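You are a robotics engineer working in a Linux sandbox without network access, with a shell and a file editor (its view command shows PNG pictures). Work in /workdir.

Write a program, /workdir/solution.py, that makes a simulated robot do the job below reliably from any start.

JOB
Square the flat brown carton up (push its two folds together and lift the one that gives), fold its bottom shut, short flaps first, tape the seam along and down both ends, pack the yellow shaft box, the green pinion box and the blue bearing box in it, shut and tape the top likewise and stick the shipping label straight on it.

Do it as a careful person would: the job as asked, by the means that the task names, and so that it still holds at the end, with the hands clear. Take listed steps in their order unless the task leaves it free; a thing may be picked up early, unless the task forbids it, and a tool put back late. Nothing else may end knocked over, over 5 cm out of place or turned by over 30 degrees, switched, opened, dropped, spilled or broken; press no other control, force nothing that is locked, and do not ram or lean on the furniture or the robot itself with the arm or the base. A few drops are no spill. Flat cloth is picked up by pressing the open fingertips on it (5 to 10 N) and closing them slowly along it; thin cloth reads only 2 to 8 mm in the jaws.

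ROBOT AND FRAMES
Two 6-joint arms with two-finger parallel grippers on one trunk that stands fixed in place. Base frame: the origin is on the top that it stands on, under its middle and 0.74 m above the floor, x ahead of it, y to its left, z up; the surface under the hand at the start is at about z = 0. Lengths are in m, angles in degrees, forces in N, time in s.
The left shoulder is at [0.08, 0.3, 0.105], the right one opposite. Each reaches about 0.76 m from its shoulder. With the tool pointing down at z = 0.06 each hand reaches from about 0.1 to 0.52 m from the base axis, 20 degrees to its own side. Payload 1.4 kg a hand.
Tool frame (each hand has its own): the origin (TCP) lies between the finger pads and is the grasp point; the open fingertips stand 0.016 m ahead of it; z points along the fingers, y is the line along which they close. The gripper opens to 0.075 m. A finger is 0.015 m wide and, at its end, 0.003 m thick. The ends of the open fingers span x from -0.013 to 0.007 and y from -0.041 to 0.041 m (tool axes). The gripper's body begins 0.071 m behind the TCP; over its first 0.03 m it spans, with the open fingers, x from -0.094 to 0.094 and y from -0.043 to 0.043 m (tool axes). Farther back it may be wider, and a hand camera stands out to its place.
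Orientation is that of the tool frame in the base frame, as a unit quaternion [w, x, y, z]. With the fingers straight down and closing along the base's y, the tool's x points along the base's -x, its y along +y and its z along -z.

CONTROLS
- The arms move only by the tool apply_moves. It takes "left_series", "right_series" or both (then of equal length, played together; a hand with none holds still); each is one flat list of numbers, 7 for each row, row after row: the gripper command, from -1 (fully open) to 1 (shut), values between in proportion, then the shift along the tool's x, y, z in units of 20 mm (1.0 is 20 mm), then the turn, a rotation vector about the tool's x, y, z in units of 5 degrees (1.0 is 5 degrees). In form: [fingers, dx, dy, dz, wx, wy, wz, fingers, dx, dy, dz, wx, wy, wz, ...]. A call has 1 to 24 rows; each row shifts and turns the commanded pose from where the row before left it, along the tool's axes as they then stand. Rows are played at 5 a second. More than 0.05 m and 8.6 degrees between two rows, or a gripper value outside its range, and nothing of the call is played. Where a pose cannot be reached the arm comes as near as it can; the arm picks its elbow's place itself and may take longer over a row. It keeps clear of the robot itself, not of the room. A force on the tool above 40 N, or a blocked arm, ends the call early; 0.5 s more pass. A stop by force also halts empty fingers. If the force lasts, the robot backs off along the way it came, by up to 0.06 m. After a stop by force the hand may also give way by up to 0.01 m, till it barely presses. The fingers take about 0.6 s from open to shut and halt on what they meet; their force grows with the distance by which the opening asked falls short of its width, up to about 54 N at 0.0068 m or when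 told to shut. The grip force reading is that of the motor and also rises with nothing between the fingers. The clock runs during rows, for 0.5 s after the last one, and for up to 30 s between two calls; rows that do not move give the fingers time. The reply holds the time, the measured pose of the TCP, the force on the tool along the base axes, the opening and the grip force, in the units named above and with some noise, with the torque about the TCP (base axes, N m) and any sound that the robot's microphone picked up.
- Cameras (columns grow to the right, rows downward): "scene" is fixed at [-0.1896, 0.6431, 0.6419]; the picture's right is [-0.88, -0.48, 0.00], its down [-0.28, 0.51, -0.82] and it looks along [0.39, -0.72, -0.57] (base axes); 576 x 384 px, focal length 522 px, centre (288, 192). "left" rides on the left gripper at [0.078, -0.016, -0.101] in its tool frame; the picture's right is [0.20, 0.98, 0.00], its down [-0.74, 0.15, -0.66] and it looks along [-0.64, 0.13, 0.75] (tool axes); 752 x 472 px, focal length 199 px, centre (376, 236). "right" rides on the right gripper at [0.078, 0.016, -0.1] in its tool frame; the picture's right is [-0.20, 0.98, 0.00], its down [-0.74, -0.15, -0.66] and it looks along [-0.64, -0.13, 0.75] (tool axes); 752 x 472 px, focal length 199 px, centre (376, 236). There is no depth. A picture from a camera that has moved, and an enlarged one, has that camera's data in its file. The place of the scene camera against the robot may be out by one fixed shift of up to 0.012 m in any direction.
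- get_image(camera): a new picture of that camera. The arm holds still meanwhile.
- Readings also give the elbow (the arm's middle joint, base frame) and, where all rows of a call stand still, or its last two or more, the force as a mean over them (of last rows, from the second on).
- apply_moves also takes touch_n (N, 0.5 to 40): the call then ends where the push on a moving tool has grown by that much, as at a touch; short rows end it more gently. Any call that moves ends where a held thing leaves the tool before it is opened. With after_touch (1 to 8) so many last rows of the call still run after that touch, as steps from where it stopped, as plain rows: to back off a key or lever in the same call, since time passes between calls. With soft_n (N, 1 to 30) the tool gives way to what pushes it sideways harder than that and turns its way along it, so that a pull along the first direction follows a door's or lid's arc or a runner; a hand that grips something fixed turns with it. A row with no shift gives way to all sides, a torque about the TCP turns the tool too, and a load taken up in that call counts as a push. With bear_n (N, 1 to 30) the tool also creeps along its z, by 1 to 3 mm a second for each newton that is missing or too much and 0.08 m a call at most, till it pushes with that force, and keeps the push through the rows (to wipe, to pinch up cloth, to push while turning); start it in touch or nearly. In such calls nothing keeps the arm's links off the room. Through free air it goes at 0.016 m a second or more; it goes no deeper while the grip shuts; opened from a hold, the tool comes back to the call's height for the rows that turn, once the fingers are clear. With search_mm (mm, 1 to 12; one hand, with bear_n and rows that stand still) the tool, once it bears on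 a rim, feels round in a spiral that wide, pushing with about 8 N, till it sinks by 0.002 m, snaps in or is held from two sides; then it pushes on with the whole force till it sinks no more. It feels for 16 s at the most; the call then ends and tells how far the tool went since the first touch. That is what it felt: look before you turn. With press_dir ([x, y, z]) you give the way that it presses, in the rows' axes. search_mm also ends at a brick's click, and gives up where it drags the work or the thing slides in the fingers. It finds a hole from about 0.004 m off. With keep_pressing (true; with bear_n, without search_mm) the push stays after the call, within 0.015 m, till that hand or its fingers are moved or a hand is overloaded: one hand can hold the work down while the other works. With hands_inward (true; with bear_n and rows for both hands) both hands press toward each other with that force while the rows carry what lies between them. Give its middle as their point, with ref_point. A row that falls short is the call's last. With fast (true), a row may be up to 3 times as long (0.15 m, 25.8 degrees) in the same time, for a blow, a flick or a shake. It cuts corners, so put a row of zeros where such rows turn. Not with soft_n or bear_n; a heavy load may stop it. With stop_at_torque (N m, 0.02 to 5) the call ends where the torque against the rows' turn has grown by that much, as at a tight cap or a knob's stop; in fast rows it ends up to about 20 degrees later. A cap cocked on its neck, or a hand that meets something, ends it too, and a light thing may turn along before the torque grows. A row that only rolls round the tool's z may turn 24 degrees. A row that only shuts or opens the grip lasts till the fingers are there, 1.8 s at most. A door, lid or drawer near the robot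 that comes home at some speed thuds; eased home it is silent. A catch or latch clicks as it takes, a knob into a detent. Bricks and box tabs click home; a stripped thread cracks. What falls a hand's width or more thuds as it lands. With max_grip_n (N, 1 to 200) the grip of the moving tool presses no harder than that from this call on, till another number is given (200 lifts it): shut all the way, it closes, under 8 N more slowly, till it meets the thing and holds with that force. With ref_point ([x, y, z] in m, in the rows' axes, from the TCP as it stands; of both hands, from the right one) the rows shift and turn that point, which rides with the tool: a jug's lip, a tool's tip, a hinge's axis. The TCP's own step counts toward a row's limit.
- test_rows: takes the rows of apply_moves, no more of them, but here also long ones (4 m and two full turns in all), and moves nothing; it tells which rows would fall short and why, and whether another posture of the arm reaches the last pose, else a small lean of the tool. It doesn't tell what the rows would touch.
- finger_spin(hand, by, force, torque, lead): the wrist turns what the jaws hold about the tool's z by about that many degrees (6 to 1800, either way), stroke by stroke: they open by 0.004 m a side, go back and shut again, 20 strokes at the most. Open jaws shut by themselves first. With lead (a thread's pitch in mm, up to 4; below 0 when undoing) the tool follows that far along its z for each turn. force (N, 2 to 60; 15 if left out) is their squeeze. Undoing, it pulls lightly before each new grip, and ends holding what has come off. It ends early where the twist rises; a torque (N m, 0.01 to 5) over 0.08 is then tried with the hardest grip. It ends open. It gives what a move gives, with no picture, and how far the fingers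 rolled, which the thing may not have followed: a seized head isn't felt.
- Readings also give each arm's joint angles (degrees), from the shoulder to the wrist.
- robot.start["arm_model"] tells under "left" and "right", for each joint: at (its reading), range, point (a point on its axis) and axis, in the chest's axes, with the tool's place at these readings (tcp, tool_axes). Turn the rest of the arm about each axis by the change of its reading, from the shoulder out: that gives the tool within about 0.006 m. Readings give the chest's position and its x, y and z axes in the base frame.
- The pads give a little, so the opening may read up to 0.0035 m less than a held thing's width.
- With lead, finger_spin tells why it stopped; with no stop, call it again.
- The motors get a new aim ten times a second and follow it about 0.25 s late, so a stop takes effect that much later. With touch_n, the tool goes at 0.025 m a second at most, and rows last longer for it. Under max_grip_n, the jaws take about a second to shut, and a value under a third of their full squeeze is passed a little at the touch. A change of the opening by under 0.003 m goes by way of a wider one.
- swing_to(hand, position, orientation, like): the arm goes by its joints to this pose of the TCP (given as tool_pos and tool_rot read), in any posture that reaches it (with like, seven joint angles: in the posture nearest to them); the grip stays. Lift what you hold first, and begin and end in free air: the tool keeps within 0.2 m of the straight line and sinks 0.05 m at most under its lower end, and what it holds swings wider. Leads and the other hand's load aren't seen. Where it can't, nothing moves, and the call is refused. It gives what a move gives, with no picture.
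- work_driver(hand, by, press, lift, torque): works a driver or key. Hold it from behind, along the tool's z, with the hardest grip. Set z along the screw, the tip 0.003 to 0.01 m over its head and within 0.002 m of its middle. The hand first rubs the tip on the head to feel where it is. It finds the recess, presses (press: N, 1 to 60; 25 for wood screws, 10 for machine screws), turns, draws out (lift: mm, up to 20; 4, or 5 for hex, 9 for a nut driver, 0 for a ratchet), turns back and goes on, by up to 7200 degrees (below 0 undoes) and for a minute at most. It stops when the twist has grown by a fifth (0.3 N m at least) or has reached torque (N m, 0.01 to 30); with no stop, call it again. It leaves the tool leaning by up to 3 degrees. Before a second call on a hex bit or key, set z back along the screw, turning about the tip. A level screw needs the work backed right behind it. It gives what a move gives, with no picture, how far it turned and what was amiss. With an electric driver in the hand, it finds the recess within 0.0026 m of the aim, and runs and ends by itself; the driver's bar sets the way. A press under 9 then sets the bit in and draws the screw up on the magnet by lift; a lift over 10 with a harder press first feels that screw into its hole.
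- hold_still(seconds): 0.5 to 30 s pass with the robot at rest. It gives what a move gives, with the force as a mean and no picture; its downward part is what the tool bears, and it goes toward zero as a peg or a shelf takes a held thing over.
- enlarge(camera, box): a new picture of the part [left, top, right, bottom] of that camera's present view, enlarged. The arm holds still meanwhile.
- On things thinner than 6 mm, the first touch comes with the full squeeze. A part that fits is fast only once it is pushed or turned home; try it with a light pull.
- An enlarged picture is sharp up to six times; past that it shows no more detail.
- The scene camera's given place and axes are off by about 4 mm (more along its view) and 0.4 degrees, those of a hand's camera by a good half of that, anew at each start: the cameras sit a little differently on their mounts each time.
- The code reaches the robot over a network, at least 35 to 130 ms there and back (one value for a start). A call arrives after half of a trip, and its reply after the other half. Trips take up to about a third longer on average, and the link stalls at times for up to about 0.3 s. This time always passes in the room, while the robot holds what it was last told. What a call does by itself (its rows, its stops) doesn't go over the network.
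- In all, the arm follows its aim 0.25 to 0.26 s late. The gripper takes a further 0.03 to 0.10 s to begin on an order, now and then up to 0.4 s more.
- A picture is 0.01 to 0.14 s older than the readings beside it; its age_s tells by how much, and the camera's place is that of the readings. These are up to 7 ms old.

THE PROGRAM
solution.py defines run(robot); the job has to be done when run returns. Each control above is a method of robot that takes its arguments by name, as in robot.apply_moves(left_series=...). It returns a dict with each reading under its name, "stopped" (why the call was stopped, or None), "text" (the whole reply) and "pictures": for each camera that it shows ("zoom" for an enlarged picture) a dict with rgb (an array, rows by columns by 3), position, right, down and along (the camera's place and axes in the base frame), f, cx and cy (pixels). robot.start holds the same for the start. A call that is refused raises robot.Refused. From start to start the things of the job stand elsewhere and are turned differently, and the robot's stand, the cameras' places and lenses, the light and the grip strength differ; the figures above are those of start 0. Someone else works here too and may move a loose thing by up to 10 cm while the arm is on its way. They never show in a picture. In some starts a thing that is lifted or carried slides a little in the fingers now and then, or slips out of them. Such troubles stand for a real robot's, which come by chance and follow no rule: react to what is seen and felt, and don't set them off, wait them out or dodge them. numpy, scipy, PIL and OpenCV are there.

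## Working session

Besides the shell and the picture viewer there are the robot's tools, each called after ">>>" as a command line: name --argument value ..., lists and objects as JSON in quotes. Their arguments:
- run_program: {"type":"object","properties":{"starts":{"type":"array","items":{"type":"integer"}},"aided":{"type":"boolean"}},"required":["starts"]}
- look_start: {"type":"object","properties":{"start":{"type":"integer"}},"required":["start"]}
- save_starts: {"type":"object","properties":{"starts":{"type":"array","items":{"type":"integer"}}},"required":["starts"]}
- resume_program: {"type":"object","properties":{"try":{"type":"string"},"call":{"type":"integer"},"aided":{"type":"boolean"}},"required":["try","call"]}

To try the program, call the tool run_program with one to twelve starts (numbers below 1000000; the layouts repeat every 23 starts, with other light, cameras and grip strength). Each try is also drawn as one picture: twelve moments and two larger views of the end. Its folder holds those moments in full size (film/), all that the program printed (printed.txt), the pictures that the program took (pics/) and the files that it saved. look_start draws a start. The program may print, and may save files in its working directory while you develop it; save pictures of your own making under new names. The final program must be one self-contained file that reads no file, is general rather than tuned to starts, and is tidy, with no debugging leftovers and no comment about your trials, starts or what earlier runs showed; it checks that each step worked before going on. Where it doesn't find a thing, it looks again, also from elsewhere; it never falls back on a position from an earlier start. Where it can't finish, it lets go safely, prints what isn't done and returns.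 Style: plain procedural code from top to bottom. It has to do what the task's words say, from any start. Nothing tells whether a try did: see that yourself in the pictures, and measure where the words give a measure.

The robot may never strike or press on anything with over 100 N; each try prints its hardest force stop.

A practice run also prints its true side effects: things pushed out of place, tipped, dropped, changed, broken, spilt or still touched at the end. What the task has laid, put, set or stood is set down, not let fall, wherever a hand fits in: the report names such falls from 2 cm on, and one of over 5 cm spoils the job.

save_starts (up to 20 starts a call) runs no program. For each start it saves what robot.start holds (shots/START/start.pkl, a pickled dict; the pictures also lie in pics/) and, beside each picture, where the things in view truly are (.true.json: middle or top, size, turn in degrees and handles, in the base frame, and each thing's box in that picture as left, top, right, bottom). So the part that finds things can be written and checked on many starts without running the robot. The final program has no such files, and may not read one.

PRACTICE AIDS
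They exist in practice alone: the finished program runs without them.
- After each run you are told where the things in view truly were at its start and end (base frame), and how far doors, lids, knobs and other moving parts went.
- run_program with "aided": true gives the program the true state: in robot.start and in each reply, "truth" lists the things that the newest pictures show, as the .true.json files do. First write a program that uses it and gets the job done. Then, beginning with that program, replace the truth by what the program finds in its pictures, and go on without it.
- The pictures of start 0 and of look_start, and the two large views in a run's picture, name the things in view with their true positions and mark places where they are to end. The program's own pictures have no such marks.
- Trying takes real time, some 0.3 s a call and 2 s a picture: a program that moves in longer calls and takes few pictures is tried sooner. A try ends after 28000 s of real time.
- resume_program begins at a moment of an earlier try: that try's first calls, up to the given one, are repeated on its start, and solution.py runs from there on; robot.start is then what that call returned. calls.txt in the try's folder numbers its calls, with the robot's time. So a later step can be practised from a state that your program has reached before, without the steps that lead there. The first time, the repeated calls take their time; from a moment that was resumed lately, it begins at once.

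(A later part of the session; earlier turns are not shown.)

```bash
cd /workdir && cat src/pictures.py src/calibrate.py src/fit.py src/see.py
```

```text
# ---------------------------------------------------------------- pictures

CAMERA_ERROR = {camera: pose() for camera in ("left", "right", "scene")}


def given_pose(picture):
    R = np.column_stack([picture["right"], picture["down"], picture["along"]])
    return pose(picture["position"], Rotation.from_matrix(R).as_matrix())


def camera_pose(picture):
    """Where the camera truly was, as far as that is known by now."""
    camera, T = picture["camera"], given_pose(picture)
    if camera in SIDE:
        T = as_true(camera, T @ inv(EYE[camera])) @ EYE[camera]
    return T @ CAMERA_ERROR[camera]


def project(picture, points):
    p = at(inv(picture["pose"]), points)
    return p[..., :2] / np.maximum(p[..., 2:], 1e-3) * picture["f"] + (picture["cx"] - 0.5, picture["cy"] - 0.5)


def rays(picture, pixels):
    xy = (np.asarray(pixels, float) - (picture["cx"] - 0.5, picture["cy"] - 0.5)) / picture["f"]
    return np.concatenate([xy, np.ones_like(xy[..., :1])], -1) @ picture["pose"][:3, :3].T


def on_level(picture, pixels, height):
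    d, eye = rays(picture, pixels), picture["pose"][:3, 3]
    return eye + d * ((height - eye[2]) / np.minimum(d[..., 2:], -1e-3))


def covered(picture, balls):
    """The pixels on which some balls show."""
    mask = np.zeros(picture["rgb"].shape[:2], np.uint8)
    balls = balls[at(inv(picture["pose"]), balls[:, :3])[:, 2] > 1.2 * balls[:, 3]]
    rims = frame(balls[:, :3] - picture["pose"][:3, 3], picture["pose"][:3, 1]) @ heading(np.arange(0, 360, 30)).T
    for ball, rim in zip(balls, rims):
        cv2.fillConvexPoly(mask, np.int32(np.clip(project(picture, ball[:3] + ball[3] * rim.T), -9000, 9000)), 1)
    return mask > 0


def take(camera, box=None):
    """A new picture, with the camera's true pose and the pixels that the robot itself may hide."""
    robot = STATE["robot"]
    if camera in SIDE and not STATE["still"]:
        pause(0.5)
    if box is None:
        reply = robot.get_image(camera=camera)
    else:
        reply = robot.enlarge(camera=camera, box=[int(round(v)) for v in box])
    if "truth" in reply: STATE["truth"] = reply["truth"]; SEEN.update(truth())  # DBG
    return prepared(dict(reply["pictures"][camera if box is None else "zoom"], camera=camera))


def prepared(picture):
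    camera = picture["camera"]
    picture["pose"] = camera_pose(picture)
    parts = [body_now(hand) + (0, 0, 0, 0.005 if hand == camera else 0.012) for hand in SIDE]
    picture["robot"] = covered(picture, np.vstack(parts + [foot_balls(hand) for hand in SIDE] + [MAST]))
    return picture


def scene_near(place, size):
    """The scene camera's picture, enlarged round a place."""
    whole = STATE["scene"]
    centre = np.array([whole["cx"], whole["cy"]])
    half = centre * min(1.0, size / 2 * whole["f"] / whole["cy"] / np.linalg.norm(whole["pose"][:3, 3] - place))
    middle = np.clip(project(whole, place), half, 2 * centre - half)
    return take("scene", [*(middle - half), *(middle + half)])


def overview():
    """Pictures of the work place from both hands at rest."""
    for hand in SIDE:
        travel(hand, rest_pose(hand))
    return [take(hand) for hand in SIDE]


def look(hand, eye, target):
    """Take a hand's camera near a place and picture a target from there, clear of the fingers."""
    toward, tilt, roll, k = grid(np.arange(0, 360, 20), np.arange(0, 91, 15), np.arange(-120, 121, 30), range(5))
    easy = arm_base(hand) + 0.2 * heading(bearing(target - arm_base(hand))) + 0.22 * Z
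    eyes = eye + np.outer((0, 0.15, 0.35, 0.6, 1), easy - eye)[k]
    options = placing(eyes, pointing(toward, tilt, roll), EYE[hand][:3, 3])
    seen = np.einsum("nji,nj->ni", (options @ EYE[hand])[:, :3, :3], unit(target - eyes))
    extra = 6 * (1 - seen @ unit((0, -0.42, 1))) + 0.3 * k
    travel(hand, best_option(hand, options[extra < 2, None], GRIP[hand], [things()], [body_now(OTHER[hand])], extra[extra < 2])[0])
    return take(hand)


# ---------------------------------------------------------------- finding the arms' own errors
# The motors read a few degrees off. Marks in the room that show in two pictures from one hand
# tell how its camera has truly moved, and thereby these errors.

JOINT_DOUBT = np.array([0.25, 0.25, 0.25, 3.0, 1.3, 1.6])


def landmarks(picture):
    """Directions and descriptors of marks, found where the wide picture is redrawn true to angles."""
    u, v = np.meshgrid(np.arange(-420, 420) / 700, np.arange(-340, 340) / 700)
    depth = np.maximum(1 - u * u - v * v, 0.01) / 2 / picture["f"]
    columns, rows = np.float32(u / depth + picture["cx"] - 0.5), np.float32(v / depth + picture["cy"] - 0.5)
    grey = cv2.remap(cv2.cvtColor(picture["rgb"], cv2.COLOR_RGB2GRAY), columns, rows, cv2.INTER_CUBIC)
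    usable = cv2.erode(cv2.remap(np.uint8(~picture["robot"]), columns, rows, cv2.INTER_NEAREST), np.ones((9, 9)))
    points, descriptors = cv2.SIFT_create(1500, contrastThreshold=0.015).detectAndCompute(grey, usable)
    uv = (np.reshape([p.pt for p in points], (-1, 2)) - (420.25, 340.25)) / 700
    return unit(np.column_stack([2 * uv, 1 - np.sum(uv ** 2, 1)])), np.float32(unit(np.sqrt(descriptors))) if points else None


def shared_marks(pictures):
    """For marks that show in two pictures: the numbers of these, and the directions in either."""
    marks, found = [landmarks(p) for p in pictures], []
    for i, j in zip(*np.triu_indices(len(pictures), 1)):
        if min(len(marks[i][0]), len(marks[j][0])) > 20:
            unlike = 1 - marks[i][1] @ marks[j][1].T
            partner, (best, second) = unlike.argmin(1), np.partition(unlike, 1, axis=1)[:, :2].T
            sure = np.flatnonzero((best < np.minimum(0.05, 0.55 * second)) & (unlike.argmin(0)[partner] == range(len(partner))))
            found += [(i, j, marks[i][0][k], marks[j][0][partner[k]]) for k in sure if len(sure) >= 20]
    if len(found) < 300:
        raise Trouble("the hand cameras see too little of the room")
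    return [np.array(column) for column in zip(*found)]


def set_errors(hand, errors):
    """The motors' zero is such that the tool's place is read rightly in the posture in which the robot starts."""
    JOINT_ERROR[hand], BASE_ERROR[hand] = errors, np.zeros(3)
    BASE_ERROR[hand] = HOME[hand][:3, 3] - as_true(hand, HOME[hand])[:3, 3]
    AIM[hand] = as_true(hand, TOLD[hand])


def solve_errors(pictures):
    """Find the errors with which the two rays to each mark meet."""
    i, j, first, second = shared_marks(pictures)

    def misses(x):
        for hand, part in zip(SIDE, x.reshape(2, -1)):
            set_errors(hand, part[:6] * JOINT_DOUBT)
            CAMERA_ERROR[hand] = pose(0.002 * part[6:9], turned_by(0.004 * part[9:]))
        eyes = np.array([camera_pose(p) for p in pictures])
        across = unit(eyes[i, :3, 3] - eyes[j, :3, 3])
        a, b = np.einsum("nij,nj->ni", eyes[i, :3, :3], first), np.einsum("nij,nj->ni", eyes[j, :3, :3], second)
        return np.sum(np.cross(a, b) * across, 1) / np.sqrt(2.001 - np.sum(a * across, 1) ** 2 - np.sum(b * across, 1) ** 2)

    x = np.zeros(24)
    for scale in (0.04, 0.025, 0.015, 0.008, 0.004, 0.003, 0.002, 0.002):
        now = misses(x)
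        weights = 0.3 / scale / (1 + (now / scale) ** 2)
        slopes = np.array([(misses(x + 0.01 * e) - now) * 100 * weights for e in np.eye(24)])
        x = x - np.linalg.solve(slopes @ slopes.T + np.eye(24), slopes @ (weights * now) + x)
    print("   calibration", len(i), np.mean(np.abs(misses(x)) < 0.003).round(2), *[JOINT_ERROR[h].round(1) for h in SIDE])  # DBG
    if np.mean(np.abs(misses(x)) < 0.003) < 0.35:
        raise Trouble("the pictures of the room don't agree")


def look_round():
    """Picture the room and the table from high postures of both arms, and learn the arms' errors from that."""
    postures = [(10, -20, 85, 85, 0, 0), (55, -20, 85, 85, 0, 0), (65, -20, 80, 65, 0, 80), (25, -20, 80, 65, 0, 80),
                (10, -20, 85, 80, 40, 0), (10, -20, 85, 80, -40, 0), (-35, -20, 85, 85, 0, 0), (-35, -20, 80, 60, 0, 0),
                (-20, -20, 80, 65, 0, -80), (25, -20, 80, 65, 0, -80), rest_pose("left")]
    pictures = []
    for hand in SIDE:
        for q in postures:
            travel(hand, mirrored(hand, q))
            pictures.append(take(hand))
    solve_errors(pictures)
    return [dict(p, pose=camera_pose(p)) for p in pictures]


# ---------------------------------------------------------------- matching shapes to pictures
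# A shape is a list of convex parts, each with its colour; they are painted one over the other.

BROWN, ORANGE, YELLOW, GREEN, BLUE, RED, WHITE, DARK = (1 << k for k in range(8))
# For each colour: its range of hues, and its least strength where it is darker and where it is lighter than the table.
HUES = {BROWN: (-67, -45, 0.23, 0.23), ORANGE: (-70, -45, 0.66, 0.66), YELLOW: (-98, -72, 0.55, 0.12),
        GREEN: (-162, -122, 0.33, 0.12), BLUE: (100, 145, 0.33, 0.45), RED: (-28, 8, 0.45, 0.3)}
TINT = {}       # for each camera: how it shows the grey table


def pixel_grid(shape):
    return np.stack(np.meshgrid(np.arange(shape[1]), np.arange(shape[0])), -1)


def learn_tints(pictures):
    samples = {camera: [] for camera in CAMERA_ERROR}
    for p in pictures:
        rgb, spot = p["rgb"] + 1.0, on_level(p, pixel_grid(p["rgb"].shape), 0)
        table = np.all(np.abs(spot - 0.17 * X) < (0.17, 0.38, 0.01), -1) & ~p["robot"] & (rgb.min(-1) > np.maximum(50, 0.68 * rgb.max(-1)))
        samples[p["camera"]].append(rgb[table] / rgb[table][:, 1:2])
    TINT.update({camera: np.median(np.vstack(found), 0) for camera, found in samples.items()})


def colours(picture, rgb, seen):
    """For each pixel the sum of the colours that it may be called."""
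    rgb = (cv2.GaussianBlur(np.float32(rgb), (0, 0), 0.7) + 1) / np.float32(TINT[picture["camera"]])
    u, v = np.log(rgb[..., 0] / rgb[..., 1]), np.log(rgb[..., 2] / rgb[..., 1])
    hue, strength, light = np.degrees(np.arctan2(v, u)), np.hypot(u, v), rgb.max(-1)
    grey = seen & (strength < 0.2)
    level = np.percentile(light[grey], 60) if grey.any() else 128
    masks = {colour: (hue > low) & (hue < high) & (strength > np.interp(light / level, (0.9, 1.2), least)) & (light > 25)
             for colour, (low, high, *least) in HUES.items()}
    masks.update({WHITE: grey & (light > min(1.2 * level, 245)), DARK: (strength < 0.3) & (light < 0.62 * level)})
    return np.uint8(sum(colour * (mask & seen) for colour, mask in masks.items()))


def sampled(picture, points):
    """What a picture shows at a grid of places: the picture's part, where it shows any, and the colours."""
    uv = np.float32(np.clip(project(picture, points), -9, 9000))
    seen = cv2.remap(np.uint8(~picture["robot"]), uv, None, cv2.INTER_NEAREST) > 0
    rgb = cv2.remap(picture["rgb"], uv, None, cv2.INTER_LINEAR, borderMode=cv2.BORDER_REPLICATE)
    return {"rgb": rgb, "seen": np.uint8(255 * seen), "colours": colours(picture, rgb, seen)}


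def view_of(picture, middle, radius, size=260):
    """The picture as if the camera had looked straight at a place."""
    eye = picture["pose"][:3, 3]
    f = size / 2 / np.tan(np.arcsin(min(0.8, radius / np.linalg.norm(middle - eye))))
    view = {"pose": pose(eye, frame(middle - eye, picture["pose"][:3, 1])), "f": f, "cx": size / 2, "cy": size / 2}
    return {**view, **sampled(picture, eye + rays(view, pixel_grid((size, size)))), "sharp": min(1.0, picture["f"] / f)}


def hulls(view, shape):
    pixels = np.int32(16 * project(view, np.vstack([points for points, _ in shape])).clip(-2000, 2000))
    return [cv2.convexHull(corners) for corners in np.split(pixels, np.cumsum([len(points) for points, _ in shape])[:-1])]


def painted(view, shape):
    canvas = np.zeros_like(view["seen"])
    for hull, (_, colour) in zip(hulls(view, shape), shape):
        cv2.fillConvexPoly(canvas, hull, colour, shift=4)
    return canvas


def edges(view):
    """Above 0 where a view shows an edge and below 0 where it is even."""
    blur = 0.6 + 0.6 / view["sharp"]
    light = cv2.GaussianBlur(np.log(np.float32(view["rgb"]) + 20), (0, 0), blur)
    step = np.hypot(*np.gradient(light, axis=(0, 1))).max(-1) * blur
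    return (np.tanh(step / 0.09) - 0.45) * (view["seen"] > 0)


def along_edges(view, shape):
    canvas = np.zeros_like(view["seen"])
    for hull in hulls(view, shape):
        cv2.fillConvexPoly(canvas, hull, 0, shift=4)
        cv2.polylines(canvas, [hull], True, 1, shift=4)
    return view["sharp"] * view["edges"][canvas > 0].sum()


def tally(views, shape):
    """How many of a shape's pixels show its colour, how many show anything, and how many it has."""
    canvases = [painted(view, shape) for view in views]
    return sum(view["sharp"] * np.array([cv2.countNonZero(part) for part in (canvas & view["colours"], canvas & view["seen"], canvas)])
               for view, canvas in zip(views, canvases))


def score(views, shape):
    return tally(views, shape) @ (2, -1, 0)


def likeness(views, shape, colour):
    """From 0 to 1: how well a shape covers what the views show of a colour, and nothing else."""
    right, seen, whole = tally(views, shape)
    left_over = sum(view["sharp"] * np.count_nonzero((view["colours"] & colour) * (painted(view, shape) == 0)) for view in views)
    return right / max(seen + left_over, 0.25 * whole, 1)


def climb(merit, guesses, spread, rounds=14):
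    """The values near the best of some guesses that have the most merit."""
    random, spread = np.random.default_rng(0), np.diag(np.asarray(spread, float))
    best = np.asarray(max(guesses, key=merit), float)
    for _ in range(rounds):
        steps = random.normal(size=(4 + 3 * len(best), len(best))) @ spread.T
        steps = np.vstack([steps, -steps, 0 * best])
        good = steps[np.argsort([-merit(best + step) for step in steps])[:len(steps) // 5]]
        best = best + good.mean(0)
        spread = np.linalg.cholesky(0.35 * spread @ spread.T + 0.65 * good.T @ good / len(good))
    return best


def moved(T, change):
    """A pose shifted along the table and turned on the spot."""
    return pose(T[:3, 3] + (change[0], change[1], 0), rot(Z, change[2]) @ T[:3, :3])


def placed(T, shape):
    return [(at(T, points), colour) for points, colour in shape]


def cuboid(middle, size):
    return middle + np.column_stack(grid(*[(-0.5, 0.5)] * 3)) * size


def cylinder(middle, radius, low, high):
    return np.vstack([middle + radius * heading(np.arange(0, 360, 20)) + z * Z for z in (low, high)])


# ---------------------------------------------------------------- finding the loose things

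BOXES = {"yellow shaft box": (0.165, 0.036, 0.034), "green pinion box": (0.054, 0.054, 0.03), "blue bearing box": (0.052, 0.052, 0.02)}
GUN, LABEL = "tape gun", "shipping label"
LABEL_SIZE, FEEDER_HEIGHT = np.array([0.1, 0.076, 0.0]), 0.075      # the label's x points on to its feeder

# For each thing: the height of its frame over the table, and its shape. The first part is the one to look out for.
LOOKS = {name: (size[2] / 2, [(cuboid(0, size), colour), (cuboid(0.5 * Z, (1, 1, 0)) * size, colour), (cuboid((0, -0.29, 0.5), (1, 0.42, 0)) * size, 0)])
         for (name, size), colour in zip(BOXES.items(), (YELLOW, GREEN, BLUE))}
LOOKS[GUN] = GUN_LEVEL, [(cylinder(ROLL_MIDDLE, HUB, 0.024, 0.026), RED),
                         (cuboid((HANDLE_ROOT + HANDLE_END) / 2, (0.1335, 0.022, 0.028)), RED),
                         (cylinder(0, ROLLER, -0.024, 0.024), ORANGE), (cylinder(0, ROLLER, 0.024, 0.026), 0),
                         (cylinder(ROLL_MIDDLE, ROLL, -0.024, 0.024), ORANGE), (cylinder(ROLL_MIDDLE, HUB, 0.024, 0.026), RED)]
LOOKS[LABEL] = FEEDER_HEIGHT, [(cuboid((0.037, 0, -0.0385), (0.11, 0.12, 0.073)), DARK), (cuboid(0, LABEL_SIZE), WHITE)]
PLACE = {}


def put(name, T):
    points = np.vstack([points for points, _ in LOOKS[name][1]])
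    PLACE[name], WORLD[name] = T, [block(T @ pose((points.min(0) + points.max(0)) / 2), np.ptp(points, axis=0))]


def likely_spots(colour, height, width, pictures, near, within):
    """Places where the pictures agree best that they show a patch of a colour."""
    steps = np.arange(-within, within, 0.005)
    spots = np.stack(np.meshgrid(near[0] + steps, near[1] + steps, height), -1)[:, :, 0]
    maps = [sampled(p, spots) for p in pictures]
    share = sum((m["colours"] & colour) > 0 for m in maps) / (0.5 + sum(m["seen"] > 0 for m in maps))
    reach = np.min([np.linalg.norm(spots - arm_base(hand), axis=-1) for hand in SIDE], 0)
    share = cv2.GaussianBlur(share, (0, 0), width / 0.015) * (reach < 0.62)
    for _ in range(3):
        if share.max() > 0.08:
            spot = spots.reshape(-1, 3)[share.argmax()]
            share = share * (np.linalg.norm(spots - spot, axis=-1) > max(0.07, width))
            yield spot


def match(name, pictures, spot):
    """The pose near a spot at which a thing fits the pictures best, and how well it does."""
    level, shape = LOOKS[name]
    key, colour, extent = shape[0][0].mean(0), shape[0][1], np.ptp(shape[0][0], axis=0)
    radius = 0.03 + extent[0] / 2 + max(np.linalg.norm(points - key, axis=1).max() for points, _ in shape)
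    views = [view_of(p, spot, radius) for p in pictures]
    views = sorted(views, key=lambda view: -view["sharp"] * np.count_nonzero(view["colours"][80:180, 80:180] & colour))[:5]
    # Glare tells nothing of the colour under it.
    views = [dict(view, edges=edges(view), seen=view["seen"] * ((view["colours"] != WHITE) | (name == LABEL))) for view in views]

    def lying(change):
        return moved(pose((*spot[:2], level)), change) @ pose(-key * (1, 1, 0))

    def merit(change):
        there = placed(lying(change), shape)
        return score(views, there) + 12 * sum(along_edges(view, there) for view in views)

    rough = []
    for quarter, along in zip(*grid(range(0, 360, 90), np.linspace(-0.25, 0.25, 3) * extent[0] if extent[0] > 0.15 else 0)):
        more, aside, yaw = grid((-0.015, 0, 0.015), (-0.015, 0, 0.015), quarter + np.arange(0, 90, 10))
        guesses = (along + more)[:, None] * heading(yaw) + aside[:, None] * heading(yaw + 90) + np.outer(yaw, Z)
        rough.append(climb(merit, guesses, (0.008, 0.008, 5), 4))
    if name in PLACE:
        rough.append(np.array([*(at(PLACE[name], key) - spot)[:2], bearing(PLACE[name][:3, 0])]))
    T = lying(max((climb(merit, [guess], (0.005, 0.005, 3), 10) for guess in rough[-1:] + sorted(rough, key=merit)[-3:]), key=merit))
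    return T, likeness(views, placed(T, shape), colour * (colour != DARK))


def spot_in(name, pictures, near, within):
    """Look for a thing in some pictures, and note its place if it is there."""
    found, best = None, 0.45
    level, ((points, colour), *_) = LOOKS[name]
    for spot in likely_spots(colour, level + points[:, 2].mean(), np.ptp(points[:, 1]), pictures, near, within):
        T, alike = match(name, pictures, spot)
        dbg_thing(name, T, alike, pictures)  # DBG
        if alike > best:
            found, best = T, alike
        if best > 0.65:
            break
    if found is not None:
        put(name, found)
    return found is not None


def search(name, hand, near):
    """Look for a thing round a place, from one side after the other."""
    inward = bearing(arm_base(hand) - near)
    for around, within in ((0, 0.2), (70, 0.25), (-70, 0.3), (180, 0.35)):
        pictures = [look(hand, near * (1, 1, 0) + 0.12 * heading(inward + around) + 0.3 * Z, near), scene_near(near, 2 * within)]
        if spot_in(name, pictures[:1], near, within) or spot_in(name, pictures[1:], near, within):
            return
    raise Trouble(f"the {name} is nowhere to be seen")


def still_there(name, hand):
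    """Look at a thing from where the hand is, else from elsewhere. Tells whether it has kept its place."""
    before = PLACE[name]
    near = at(before, LOOKS[name][1][0][0].mean(0))
    if spot_in(name, [take(hand)], near, 0.12):
        return gap(PLACE[name], before)[0] < 0.02
    search(name, hand, near)
    return False


def survey():
    """Learn the errors of the arms and the cameras, and where everything is."""
    WORLD["behind"] = [block(pose((-0.3, 0, 0.13)), (0.42, 2, 0.27))]
    pictures = look_round()
    mark("calibrated")  # DBG
    STATE["scene"] = take("scene")
    learn_tints(pictures + [STATE["scene"]])
    if not spot_in(GUN, pictures, np.zeros(3), 0.9):
        raise Trouble("the tape gun is nowhere to be seen")
    STATE["gun home"], STATE["taper"] = PLACE[GUN], "left" if PLACE[GUN][1, 3] > 0 else "right"
    STATE["packer"] = OTHER[STATE["taper"]]
    for name, hand, near in [(LABEL, STATE["taper"], PLACE[GUN][:3, 3])] + [(name, STATE["packer"], 0.2 * X) for name in BOXES]:
        if not spot_in(name, pictures, near, 0.4):
            search(name, hand, near)
    find_flat_carton(pictures)


# ---------------------------------------------------------------- finding the carton

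def carton_shape(**changes):
    return [(at(T, cuboid(0, 2 * half)), BROWN) for T, half in carton_at(**changes)]


def carton_views(pictures, middle, radius):
    """Views of a place, less what the other things may hide."""
    views = [view_of(p, middle, radius) for p in pictures]
    for view in views:
        free = painted(view, [(at(T, cuboid(0, 2 * half + 0.008)), 1) for T, half in things("carton", "behind")]) == 0
        view.update(seen=view["seen"] * free, colours=view["colours"] * free)
    return views


def match_carton(views, K, reach):
    """The pose like K, and the corner angle, at which the carton's outline fits best, and how well it does."""
    loose = not any(CARTON["bottom"][k] > 60 for k in (0, 2))

    def state(change):
        corner = np.clip(CARTON["corner"] + change[3], *((2, 135) if loose else (86, 94)))
        return {"K": on_table(moved(K, change), corner=corner), "corner": corner}

    def merit(change):
        return score(views, carton_shape(**state(change)))

    guesses = np.random.default_rng(0).uniform(-1, 1, (int(3000 * reach), 4)) * (reach, reach, 600 * reach, 400 * reach)
    found = state(climb(merit, [np.zeros(4), *guesses], (0.012, 0.012, 5, 5)))
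    return likeness(views, carton_shape(**found), BROWN), found


def see_flaps(views):
    """Correct the angles of the upper flaps where the outline clearly speaks against them."""
    end = upper_end()
    for k in range(4):
        options = [[a if i == k else b for i, b in enumerate(CARTON[end])] for a in (CARTON[end][k], 0, 25, 50, 90)]
        merits = np.array([score(views, carton_shape(**{end: angles})) for angles in options])
        print("      flap", k, CARTON[end][k], (100 * merits / merits[0] - 100).round(1)) if merits.max() > 1.003 * merits[0] else 0  # DBG
        if merits.max() > 1.01 * merits[0]:
            set_carton(**{end: options[merits.argmax()]})


def see_carton(*others):
    """Look where the carton is: about where it should be, or else at one of some other poses."""
    for reach in (0.02, 0.15):
        pictures = overview()
        views = carton_views(pictures, CARTON["K"][:3, 3], 0.27 + reach / 2)
        alike, found = max((match_carton(views, K, reach) for K in (CARTON["K"], *others)), key=lambda result: result[0])
        dbg_carton(alike, found)  # DBG
        if alike > (0.85 if reach < 0.1 else 0.7):
            set_carton(**found)
            if abs(CARTON["K"][2, 2]) > 0.9:
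                see_flaps(views)
            return pictures
    raise Trouble("the carton can't be made out")


def slots_show(pictures, K):
    """How much darker it is where the slots between the upper flaps of a flat carton would be."""
    x, z = np.meshgrid(np.linspace(-0.055, -0.015, 41), [s * v for s in (1, -1) for v in np.linspace(0.065, 0.125, 10)])
    depths = [0.0]
    for p in pictures:
        strip = sampled(p, at(K, np.stack([x, 0 * x - 0.006, z], -1)))
        rows = strip["rgb"][strip["seen"].all(1)][..., 0] + 1.0
        depths += list(1 - rows.min(1) / np.median(rows, 1))
    return np.mean(depths)


def find_flat_carton(pictures):
    """Find it by its outline. The fold that rises is the one farther from the slots."""
    for spot in likely_spots(BROWN, 0.01, 0.25, pictures, 0.2 * X, 0.7):
        views = sorted(carton_views(pictures, spot, 0.32), key=lambda view: -np.count_nonzero(view["colours"] & BROWN))[:8]
        set_carton(K=pose(spot, rot(X, -90)))
        rough = max((moved(CARTON["K"], (0, 0, yaw)) for yaw in range(0, 180, 10)), key=lambda K: score(views, carton_shape(K=K)))
        alike, found = match_carton(views, rough, 0.04)
        dbg_carton(alike, found); print("   slots", [slots_show(pictures, moved(found["K"], (0, 0, a))).round(2) for a in (0, 180)])  # DBG
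        if alike > 0.7:
            set_carton(K=max((moved(found["K"], (0, 0, yaw)) for yaw in (0, 180)), key=lambda K: slots_show(pictures, K)))
            return
    raise Trouble("the flat carton is nowhere to be seen")
```

```bash
cd /workdir && cat src/carton.py src/steps.py
```

```text
# ---------------------------------------------------------------- handling the carton

CARTON = {"K": None, "corner": 2.0, "bottom": [0.0] * 4, "top": [0.0] * 4}
END = {"bottom": -1, "top": 1}


def carton_at(**changes):
    return carton_blocks(**{**CARTON, **changes})


def set_carton(**changes):
    CARTON.update(changes)
    WORLD["carton"] = carton_at()


def upper_end():
    return "top" if CARTON["K"][2, 2] > 0 else "bottom"


def on_table(K, height=0.0, **changes):
    lowest = min(T[2, 3] - np.abs(T[2, :3]) @ half for T, half in carton_at(K=K, **changes))
    return shifted(K, (height - lowest) * Z)


def facing(K, long):
    """Which of the two long or the two short walls is on each hand's side."""
    k = int(long)
    if (K @ carton_walls(90)[k][0])[1, 0] < 0:
        k += 2
    return {"left": k, "right": (k + 2) % 4}


def squeeze_plan(goal, lift):
    """Both hands' poses before, on and after two walls. To lift, the fingers stand steeply: only their ends have grip."""
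    K = CARTON["K"]
    share = np.clip(np.arange(-2, 9) / 6, 0, 1)
    path = np.array([K, K] + [on_table(blend(K, goal, s), lift) for s in share[2:-2]] + [goal, goal])
    tilts = np.linspace(-1, 1, 9) * (32 if lift else 72)
    toward, first, last = grid(np.arange(0, 360, 10), tilts, tilts)
    apart = np.outer([0.025] + [0] * 9 + [0.025], Z)
    holds = touching(apart, pointing(toward[:, None], first[:, None] + np.outer(last - first, share), 0), -Z, 0.06)
    room = np.array([0, 0.07, 0.036]) - 0.03 * np.abs(np.column_stack([0 * toward, cos(toward), sin(toward)]))
    high_up = sum(T[2, :3] * max(0, 0.12 - T[2, 3]) for T in (K, goal))
    options, outward = {}, {}
    for hand, k in facing(path[5], abs(path[5, 1, 1]) > abs(path[5, 1, 0])).items():
        wall = carton_walls(CARTON["corner"])[k][0]
        spots = pose(X * CARD / 2 + np.clip(high_up @ wall[:3, :3], -room, room), frame(X, Y))
        options[hand], outward[hand] = path @ wall @ spots[:, None] @ holds, (path @ wall)[:, :3, 0]
    extra = (0.3 if lift else 0.8) * sin(toward) ** 4 + (first / 90) ** 4 + (last / 90) ** 4 + ((last - first) / 80) ** 2
    return best_pair(options, 0.06, [carton_at(K=T) + things("carton") for T in path], dict.fromkeys(SIDE, extra)), outward


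def carry(goal):
    """Take the carton between both hands and slide it to another pose, or lift it if it is to be tipped."""
    goal = on_table(goal)
    lift = 0.015 if goal[2, :3] @ CARTON["K"][2, :3] < 0.9 else 0.0
    tracks, outward = squeeze_plan(goal, lift)
    for hand in SIDE:
        GRIP[hand] = 0.06
        travel(hand, tracks[hand][0])
    pressed = {hand: [pressing(hand, shifted(T, -0.004 * out), (at(T, TIP), -6 * out)) for T, out in zip(tracks[hand], outward[hand])]
               for hand in SIDE}
    move({hand: [tracks[hand][1], pressed[hand][1]] for hand in SIDE}, 0.06)
    sh("squeeze")  # DBG
    move({hand: pressed[hand][2:6] for hand in SIDE}, 0.06, 22)
    sh("half")  # DBG
    move({hand: pressed[hand][6:-1] for hand in SIDE}, 0.06, 22)
    sh("carried")  # DBG
    move({hand: tracks[hand][-2:] for hand in SIDE}, 0.06)
    set_carton(K=goal)


def level_pose(yaw):
    """The carton the same way up as it is, in the work place and with its length along a heading."""
    K = CARTON["K"]
    return pose(WORK, rot(Z, yaw + 180 * round((bearing(K[:3, 0]) - yaw) / 180)) @ rot(X, 0 if K[2, 2] > 0 else 180))


def bring(goal):
    """Carry the carton to a pose, until it is seen to stand there."""
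    goal = on_table(goal)
    for _ in range(4):
        distance, angle = gap(CARTON["K"], goal)
        if distance < 0.015 and angle < 6:
            return
        carry(goal)
        see_carton()
        sh("brought", [])  # DBG
    raise Trouble("the carton did not go where it should")


def hinge_frame(end, k):
    """A flap's hinge: x outward, z along the open flap."""
    T, _, height = carton_walls(CARTON["corner"])[k]
    return CARTON["K"] @ T @ pose(END[end] * height / 2 * Z, rot(X, 0 if end == "top" else 180))


def flaps_at(angles):
    """The blocks to keep clear of when some of the upper flaps, given by number, stand at other angles."""
    end = upper_end()
    return carton_at(**{end: [angles.get(k, now) for k, now in enumerate(CARTON[end])]}) + things("carton")


def flap_options(k, angles, aside=0.0):
    """Ways to bend an upper flap with shut fingers: poses before it and on it, their cost, and the forces needed."""
    askew, tilt, raising, roll = grid(np.arange(-90, 91, 10), np.arange(20, 61, 5), (0, 15), np.arange(-45, 46, 15))
    hinge = hinge_frame(upper_end(), k)
    F = hinge @ pose(aside * Y, rot(Y, -angles))
    F[0] = F[0] @ pose(0.025 * X)
    axes = pointing((bearing(-hinge[:3, 0]) + askew)[:, None], tilt[:, None] - np.outer(raising, angles / 135), roll[:, None])
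    pushes = -np.interp(angles, (0, 30, 90), (1, 4, 4.5))[:, None] * F[:, :3, 0]
    return touching((F @ [CARD / 2, 0, 0.072, 1])[:, :3], axes, -F[:, :3, 0], 0.0), (askew / 100) ** 2 + (roll / 100) ** 2, pushes


def sweep(first, last, count=10):
    return np.array([first, *np.linspace(first, last, count)])


def bend(tracks, pushes, seconds):
    for hand, track in tracks.items():
        GRIP[hand] = 0.0
        travel(hand, track[0])
    if move({hand: [pressing(hand, T, (at(T, TIP), push)) for T, push in zip(track, pushes[hand])][1:] for hand, track in tracks.items()}, 0.08):
        raise Trouble("a hand met something at the flaps")
    pause(seconds)
    sh("bent")  # DBG


def crease_short_flaps():
    """Bend both in so far that they spring back to level.

    Over the packed boxes the far one can't go that far. It is held down until a long flap leans over it."""
    taper, packer = STATE["taper"], STATE["packer"]
    flaps, side = facing(CARTON["K"], False), facing(CARTON["K"], True)[packer]
    packed = upper_end() == "top"
    angles = {taper: sweep(0, 133 if packed else 148), packer: sweep(0, 148)}
    options, extra, pushes = {}, {}, {}
    for hand in SIDE:
        options[hand], extra[hand], pushes[hand] = flap_options(flaps[hand], angles[hand], 0.025 * SIDE[taper] * packed)
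    if packed:
        extra[taper] = extra[taper] + awkwardness(taper, options[taper][:, -1:], 0.0, [flaps_at({side: 50, flaps[taper]: 140})])
    tracks = best_pair(options, 0.0, [flaps_at({flaps[taper]: a, flaps[packer]: b}) for a, b in zip(angles[taper], angles[packer])], extra)
    bend(tracks, pushes, 4)
    if packed:
        low = tracks[taper][-1]
        move({packer: tracks[packer][-2:3:-1], taper: [pressing(taper, low, (at(low, TIP), -9 * Z))] * 6}, 0.12)
        set_carton(top=[{flaps[taper]: 133, flaps[packer]: 88}.get(k, 0) for k in range(4)])
        sh("held")  # DBG
        ways, cost, push = flap_options(side, sweep(0, 50, 4))
        track = best_option(packer, ways, 0.0, [flaps_at({side: a}) for a in sweep(0, 50, 4)], [body_now(taper)] * 5, cost)
        bend({packer: track}, {packer: push}, 3)
        go(packer, track[-2:0:-1])
        tracks = {taper: np.array([*tracks[taper], low])}
    move({hand: track[-2:3:-1] for hand, track in tracks.items()}, 0.12)
    sh("free")  # DBG
    set_carton(**{upper_end(): [28 * (packed and k == side) if k % 2 else 88 for k in range(4)]})


def crease_long_flaps():
    """Bend both down flat; they spring back half way."""
    flaps = facing(CARTON["K"], True)
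    angles = {hand: sweep(min(CARTON[upper_end()][k], 25), 90, 7) for hand, k in flaps.items()}
    options, extra, pushes = {}, {}, {}
    for hand in SIDE:
        options[hand], extra[hand], pushes[hand] = flap_options(flaps[hand], angles[hand])
    tracks = best_pair(options, 0.0, [flaps_at({flaps["left"]: a, flaps["right"]: b}) for a, b in zip(angles["left"], angles["right"])], extra)
    bend(tracks, pushes, 4)
    move({hand: track[-2:1:-1] for hand, track in tracks.items()}, 0.12)
    sh("free")  # DBG
    set_carton(**{upper_end(): [88, 50, 88, 50]})


# ---------------------------------------------------------------- the small boxes

def box_holds(name, T, tilt):
    """The tool poses from above that take a box across its width."""
    size = BOXES[name]
    turns = np.arange(0, 360, 180 if size[0] > 0.07 else 90)
    return T @ placing((max(0.005 + tilt / 9000, size[2] - 0.024) - size[2] / 2) * Z, pointing(turns, tilt, 0))


def box_balls(name, held):
    length, width, height = BOXES[name]
    ends = np.array([length - height, 0, 0]) / 2
    rows = [string_of(-ends + y * Y, ends + y * Y, 0.55 * height, 3) for y in ((height - width) / 2, (width - height) / 2)]
    return carried(held, np.vstack(rows))


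def pick_box(name, places, tilt):
    """Take a box so that it can be set down at one of the places. Returns that place and the tool's pose there."""
    hand = STATE["packer"]
    GRIP[hand] = 0.075
    for _ in range(4):
        seen = PLACE[name]
        holds = box_holds(name, seen, tilt)
        ends = np.array([place @ inv(seen) @ holds for place in places])
        cost = awkwardness(hand, np.stack([holds, shifted(holds, 0.04 * Z)], 1), 0.075, [things(name)] * 2)
        cost = cost + awkwardness(hand, ends.reshape(-1, 1, 4, 4), BOXES[name][1], [things(name)]).reshape(len(places), -1)
        i, j = np.unravel_index(np.argmin(cost), cost.shape)
        print("   pick", name, cost.min().round(2))  # DBG
        travel(hand, raised(hand, holds[j], 0.06))
        if still_there(name, hand):
            break
    hold = min(box_holds(name, PLACE[name], tilt), key=lambda T: gap(T, holds[j])[1])
    GRIP[hand] = min(0.075, BOXES[name][1] + 0.026)
    go(hand, [shifted(hold, 0.035 * Z), hold], 0.08)
    jaws(hand, 0.0, max_grip_n=30)
    carrying(hand, box_balls(name, inv(hold) @ PLACE[name]))
    del WORLD[name]
    go(hand, raised(hand, hold, 0.06))
    if abs(opening(hand) - BOXES[name][1]) > 0.008:
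        raise Slipped(f"the {name} is not in the fingers")
    return places[i], ends[i, j]


def move_box(name, places, tilt=0, over=0.05, slide=np.zeros(3)):
    """Carry a box to one of the places; it comes straight down from a height and then slides the last bit."""
    hand = STATE["packer"]
    for _ in range(4):
        try:
            place, end = pick_box(name, places, tilt)
            way = [raised(hand, shifted(end, -slide), height) for height in np.linspace(over, 0.012, 1 + int(over / 0.03))]
            travel(hand, way[0])
            go(hand, way[1:], 0.1)
            sh("low", [hand])  # DBG
            go(hand, shifted(end, -0.002 * Z), 0.04)
        except Slipped:
            carrying(hand)
            search(name, hand, tool(hand)[:3, 3] * (1, 1, 0))
            continue
        jaws(hand, BOXES[name][1] + 0.01)
        carrying(hand)
        put(name, place)
        go(hand, way[::-1])
        print("   set", name, place[:3, 3].round(3), {k: v for k, v in truth().get(name, {}).items() if k in ("centre", "yaw", "tilt")})  # DBG
        return
    raise Trouble(f"the {name} could not be moved")


# For each box: its place along and across the carton, the fingers' tilt, and how far it slides along the floor.
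PACKING = ((0.035, 0.046, 13, 0.018), (0.085, -0.03, 34, 0.03), (0.018, -0.03, 13, 0.0))


def pack():
    """The long box goes along one wall and the two small ones along the other; the hand leans off the wall."""
    side = SIDE[STATE["taper"]]
    for name, (x, y, tilt, slide) in zip(BOXES, PACKING):
        K = CARTON["K"]
        away = bearing(K[:3, 3] - arm_base(STATE["packer"]))
        floor = flat_pose(K[0, 3], K[1, 3], away + wrap(bearing(K[:3, 0]) - away, 180), 2 * CARD + 0.004)
        place = floor @ pose((x, side * y, BOXES[name][2] / 2), rot(X, 10 * side * np.sign(y)))
        move_box(name, place @ pose(R=rot(Z, np.arange(0, 360, 180 if BOXES[name][0] > 0.07 else 90))), tilt, 0.21, slide * floor[:3, 0])
    see_carton()


def outline(T, size):
    x, y = grid(np.linspace(-0.5, 0.5, 7) * size[0], np.linspace(-0.5, 0.5, 3) * size[1])
    return carried(T, np.column_stack([x, y, 0 * x, 0 * x]))


def clear_the_middle():
    """Set the small boxes aside, in front of the packing arm."""
    side = SIDE[STATE["packer"]]
    for name in BOXES:
        if np.min(side * outline(PLACE[name], BOXES[name])[:, 1]) > 0.255:
            continue
        size = BOXES[name]
        spots = [flat_pose(x, side * y, yaw, size[2] / 2) for x, y, yaw in zip(*grid(np.arange(0.2, 0.321, 0.02), (0.3, 0.33, 0.37), (0, 90, 180, 270)))]
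        spots = [T for T in spots if size[0] < 0.07 or (abs(T[0, 0]) > 0.9 and 0.23 < T[0, 3] < 0.27 and abs(T[1, 3]) > 0.32)]
        room = np.array([min(0.035, off_blocks(outline(T, size), things(name))) + 0.1 * side * T[1, 3] for T in spots])
        move_box(name, [T for T, r in zip(spots, room) if r > room.max() - 0.002])


# ---------------------------------------------------------------- squaring the carton up

WORK, SEAM_HEADING = np.array([0.25, 0.0, 0.0]), 25.0


def lying_frame():
    """On the table under the wall that the carton lies on, x toward the fold that rises."""
    x, y, _ = carton_at()[1][0][:3, 3]
    return flat_pose(x, y, bearing(CARTON["K"][:3, 0]))


def draw_to_middle():
    """Slide the flat carton under two fingertips to where both hands reach its folds."""
    goal = pose(WORK, rot(Z, 90 * SIDE[STATE["taper"]])) @ pose(0.005 * X)
    for _ in range(3):
        C = lying_frame()
        if gap(C, goal)[0] < 0.02 and gap(C, goal)[1] < 4:
            return
        path = np.array([blend(C, goal, s) for s in np.linspace(0, 1, 5)])
        options, extra = {}, {}
        for hand, spots in ((STATE["taper"], (0.11, 0.15, 0.19)), (STATE["packer"], (-0.09, -0.06))):
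            x, y, toward, tilt, roll = grid(spots, (-0.03, 0.03), np.arange(0, 360, 30), (10, 25, 40), (-60, 0, 60))
            options[hand] = path @ placing(np.column_stack([x, y, 0 * x + 0.013]), pointing(toward, tilt, roll))[:, None]
            extra[hand], GRIP[hand] = tilt / 200 - np.abs(x), 0.0
        tracks = best_pair(options, 0.0, [things("carton")] * 5, extra)
        for hand in SIDE:
            travel(hand, shifted(tracks[hand][0], 0.04 * Z))
            tracks[hand] = shifted(tracks[hand], feel(hand, tracks[hand][0], -Z))
        ways = {hand: unit(track[-1, :3, 3] - track[0, :3, 3]) for hand, track in tracks.items()}
        move({hand: [pressing(hand, T, (at(T, TIP), -6 * Z + 3 * ways[hand] * (k > 0))) for k, T in enumerate(track)]
              for hand, track in tracks.items()}, 0.06)
        sh("dragged")  # DBG
        move({hand: [track[-1], shifted(track[-1], 0.05 * Z)] for hand, track in tracks.items()})
        see_carton()


def square_up():
    """Stop one fold with a hand, push the other one up and over, and bend the corners past square so that they stay."""
    pusher, stopper = STATE["taper"], STATE["packer"]
    C = lying_frame()
    along = C[:3, 0]
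    GRIP[stopper] = GRIP[pusher] = 0.0
    stops = placing(at(C, (-0.133, 0, 0.002)), pointing(bearing(along) + 5 * SIDE[stopper], [22, 40], 90 * SIDE[stopper]))
    travel(stopper, shifted(stops[0], 0.04 * Z))
    stops = shifted(stops, feel(stopper, stops[0], -Z) - 0.004 * Z)
    go(stopper, stops[0])
    sh("stop", [stopper])  # DBG

    angles = np.array([2, 5, 10, 20, 32, 45, 60, 75, 90, 105, 120, 135])
    folds = at(C, np.column_stack([LENGTH / 2 + 0.172 * cos(angles), 0 * angles, CARD + 0.172 * sin(angles)]))
    ways = unit(at(C, (-LENGTH / 2, 0, 0)) - folds)
    pushes = np.interp(angles, (2, 5, 10, 60, 90, 135), (5, 7, 10, 10, 7, 5))[:, None] * ways
    askew, tilt, lean, roll = grid((-10, 0, 10), np.arange(-10, 31, 5), np.arange(-30, 31, 10), (-90, 90))
    axes = rot(along, lean) @ pointing(bearing(-along) + askew, tilt, roll)
    options = placing((folds + 0.003 * along)[:, None], axes, TIP - 0.003 * Z)
    extra = [((tilt - np.interp(a, (10, 75), (25, 0))) / (6 + a / 4)) ** 2 + (lean / (10 + a)) ** 2 + (askew / 30) ** 2 for a in angles]
    track = options[range(len(angles)), best_track(pusher, shifted(options, 0.01 * (Z + along)), 0.0, [things("carton")] * len(angles), extra)]
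    beside = shifted(track[0], 0.012 * along)
    travel(pusher, shifted(beside, 0.04 * Z))
    track = shifted(track, feel(pusher, beside, -Z, 0.006, 0.024) + 0.006 * Z)
    track = shifted(track, feel(pusher, track[0], -along, 0.012, 0.04))
    pressed = np.array([pressing(pusher, T, (at(T, TIP), push)) for T, push in zip(track, pushes)])
    sh("in")  # DBG
    for k in range(8):
        go(pusher, pressed[k], 0.06)
        sh(str(angles[k]))  # DBG
    move({pusher: pressed[8], stopper: stops[1]}, 0.07)
    for _ in range(1):
        go(pusher, pressed[9:], 0.1)
        pause(10)
        sh("136")  # DBG
        go(pusher, track[-2:7:-1], 0.12)
        sh("back")  # DBG
    go(pusher, shifted(track[8], 0.1 * along))
    nudge(stopper, 0.05 * Z - 0.04 * along)
    see_carton()
```

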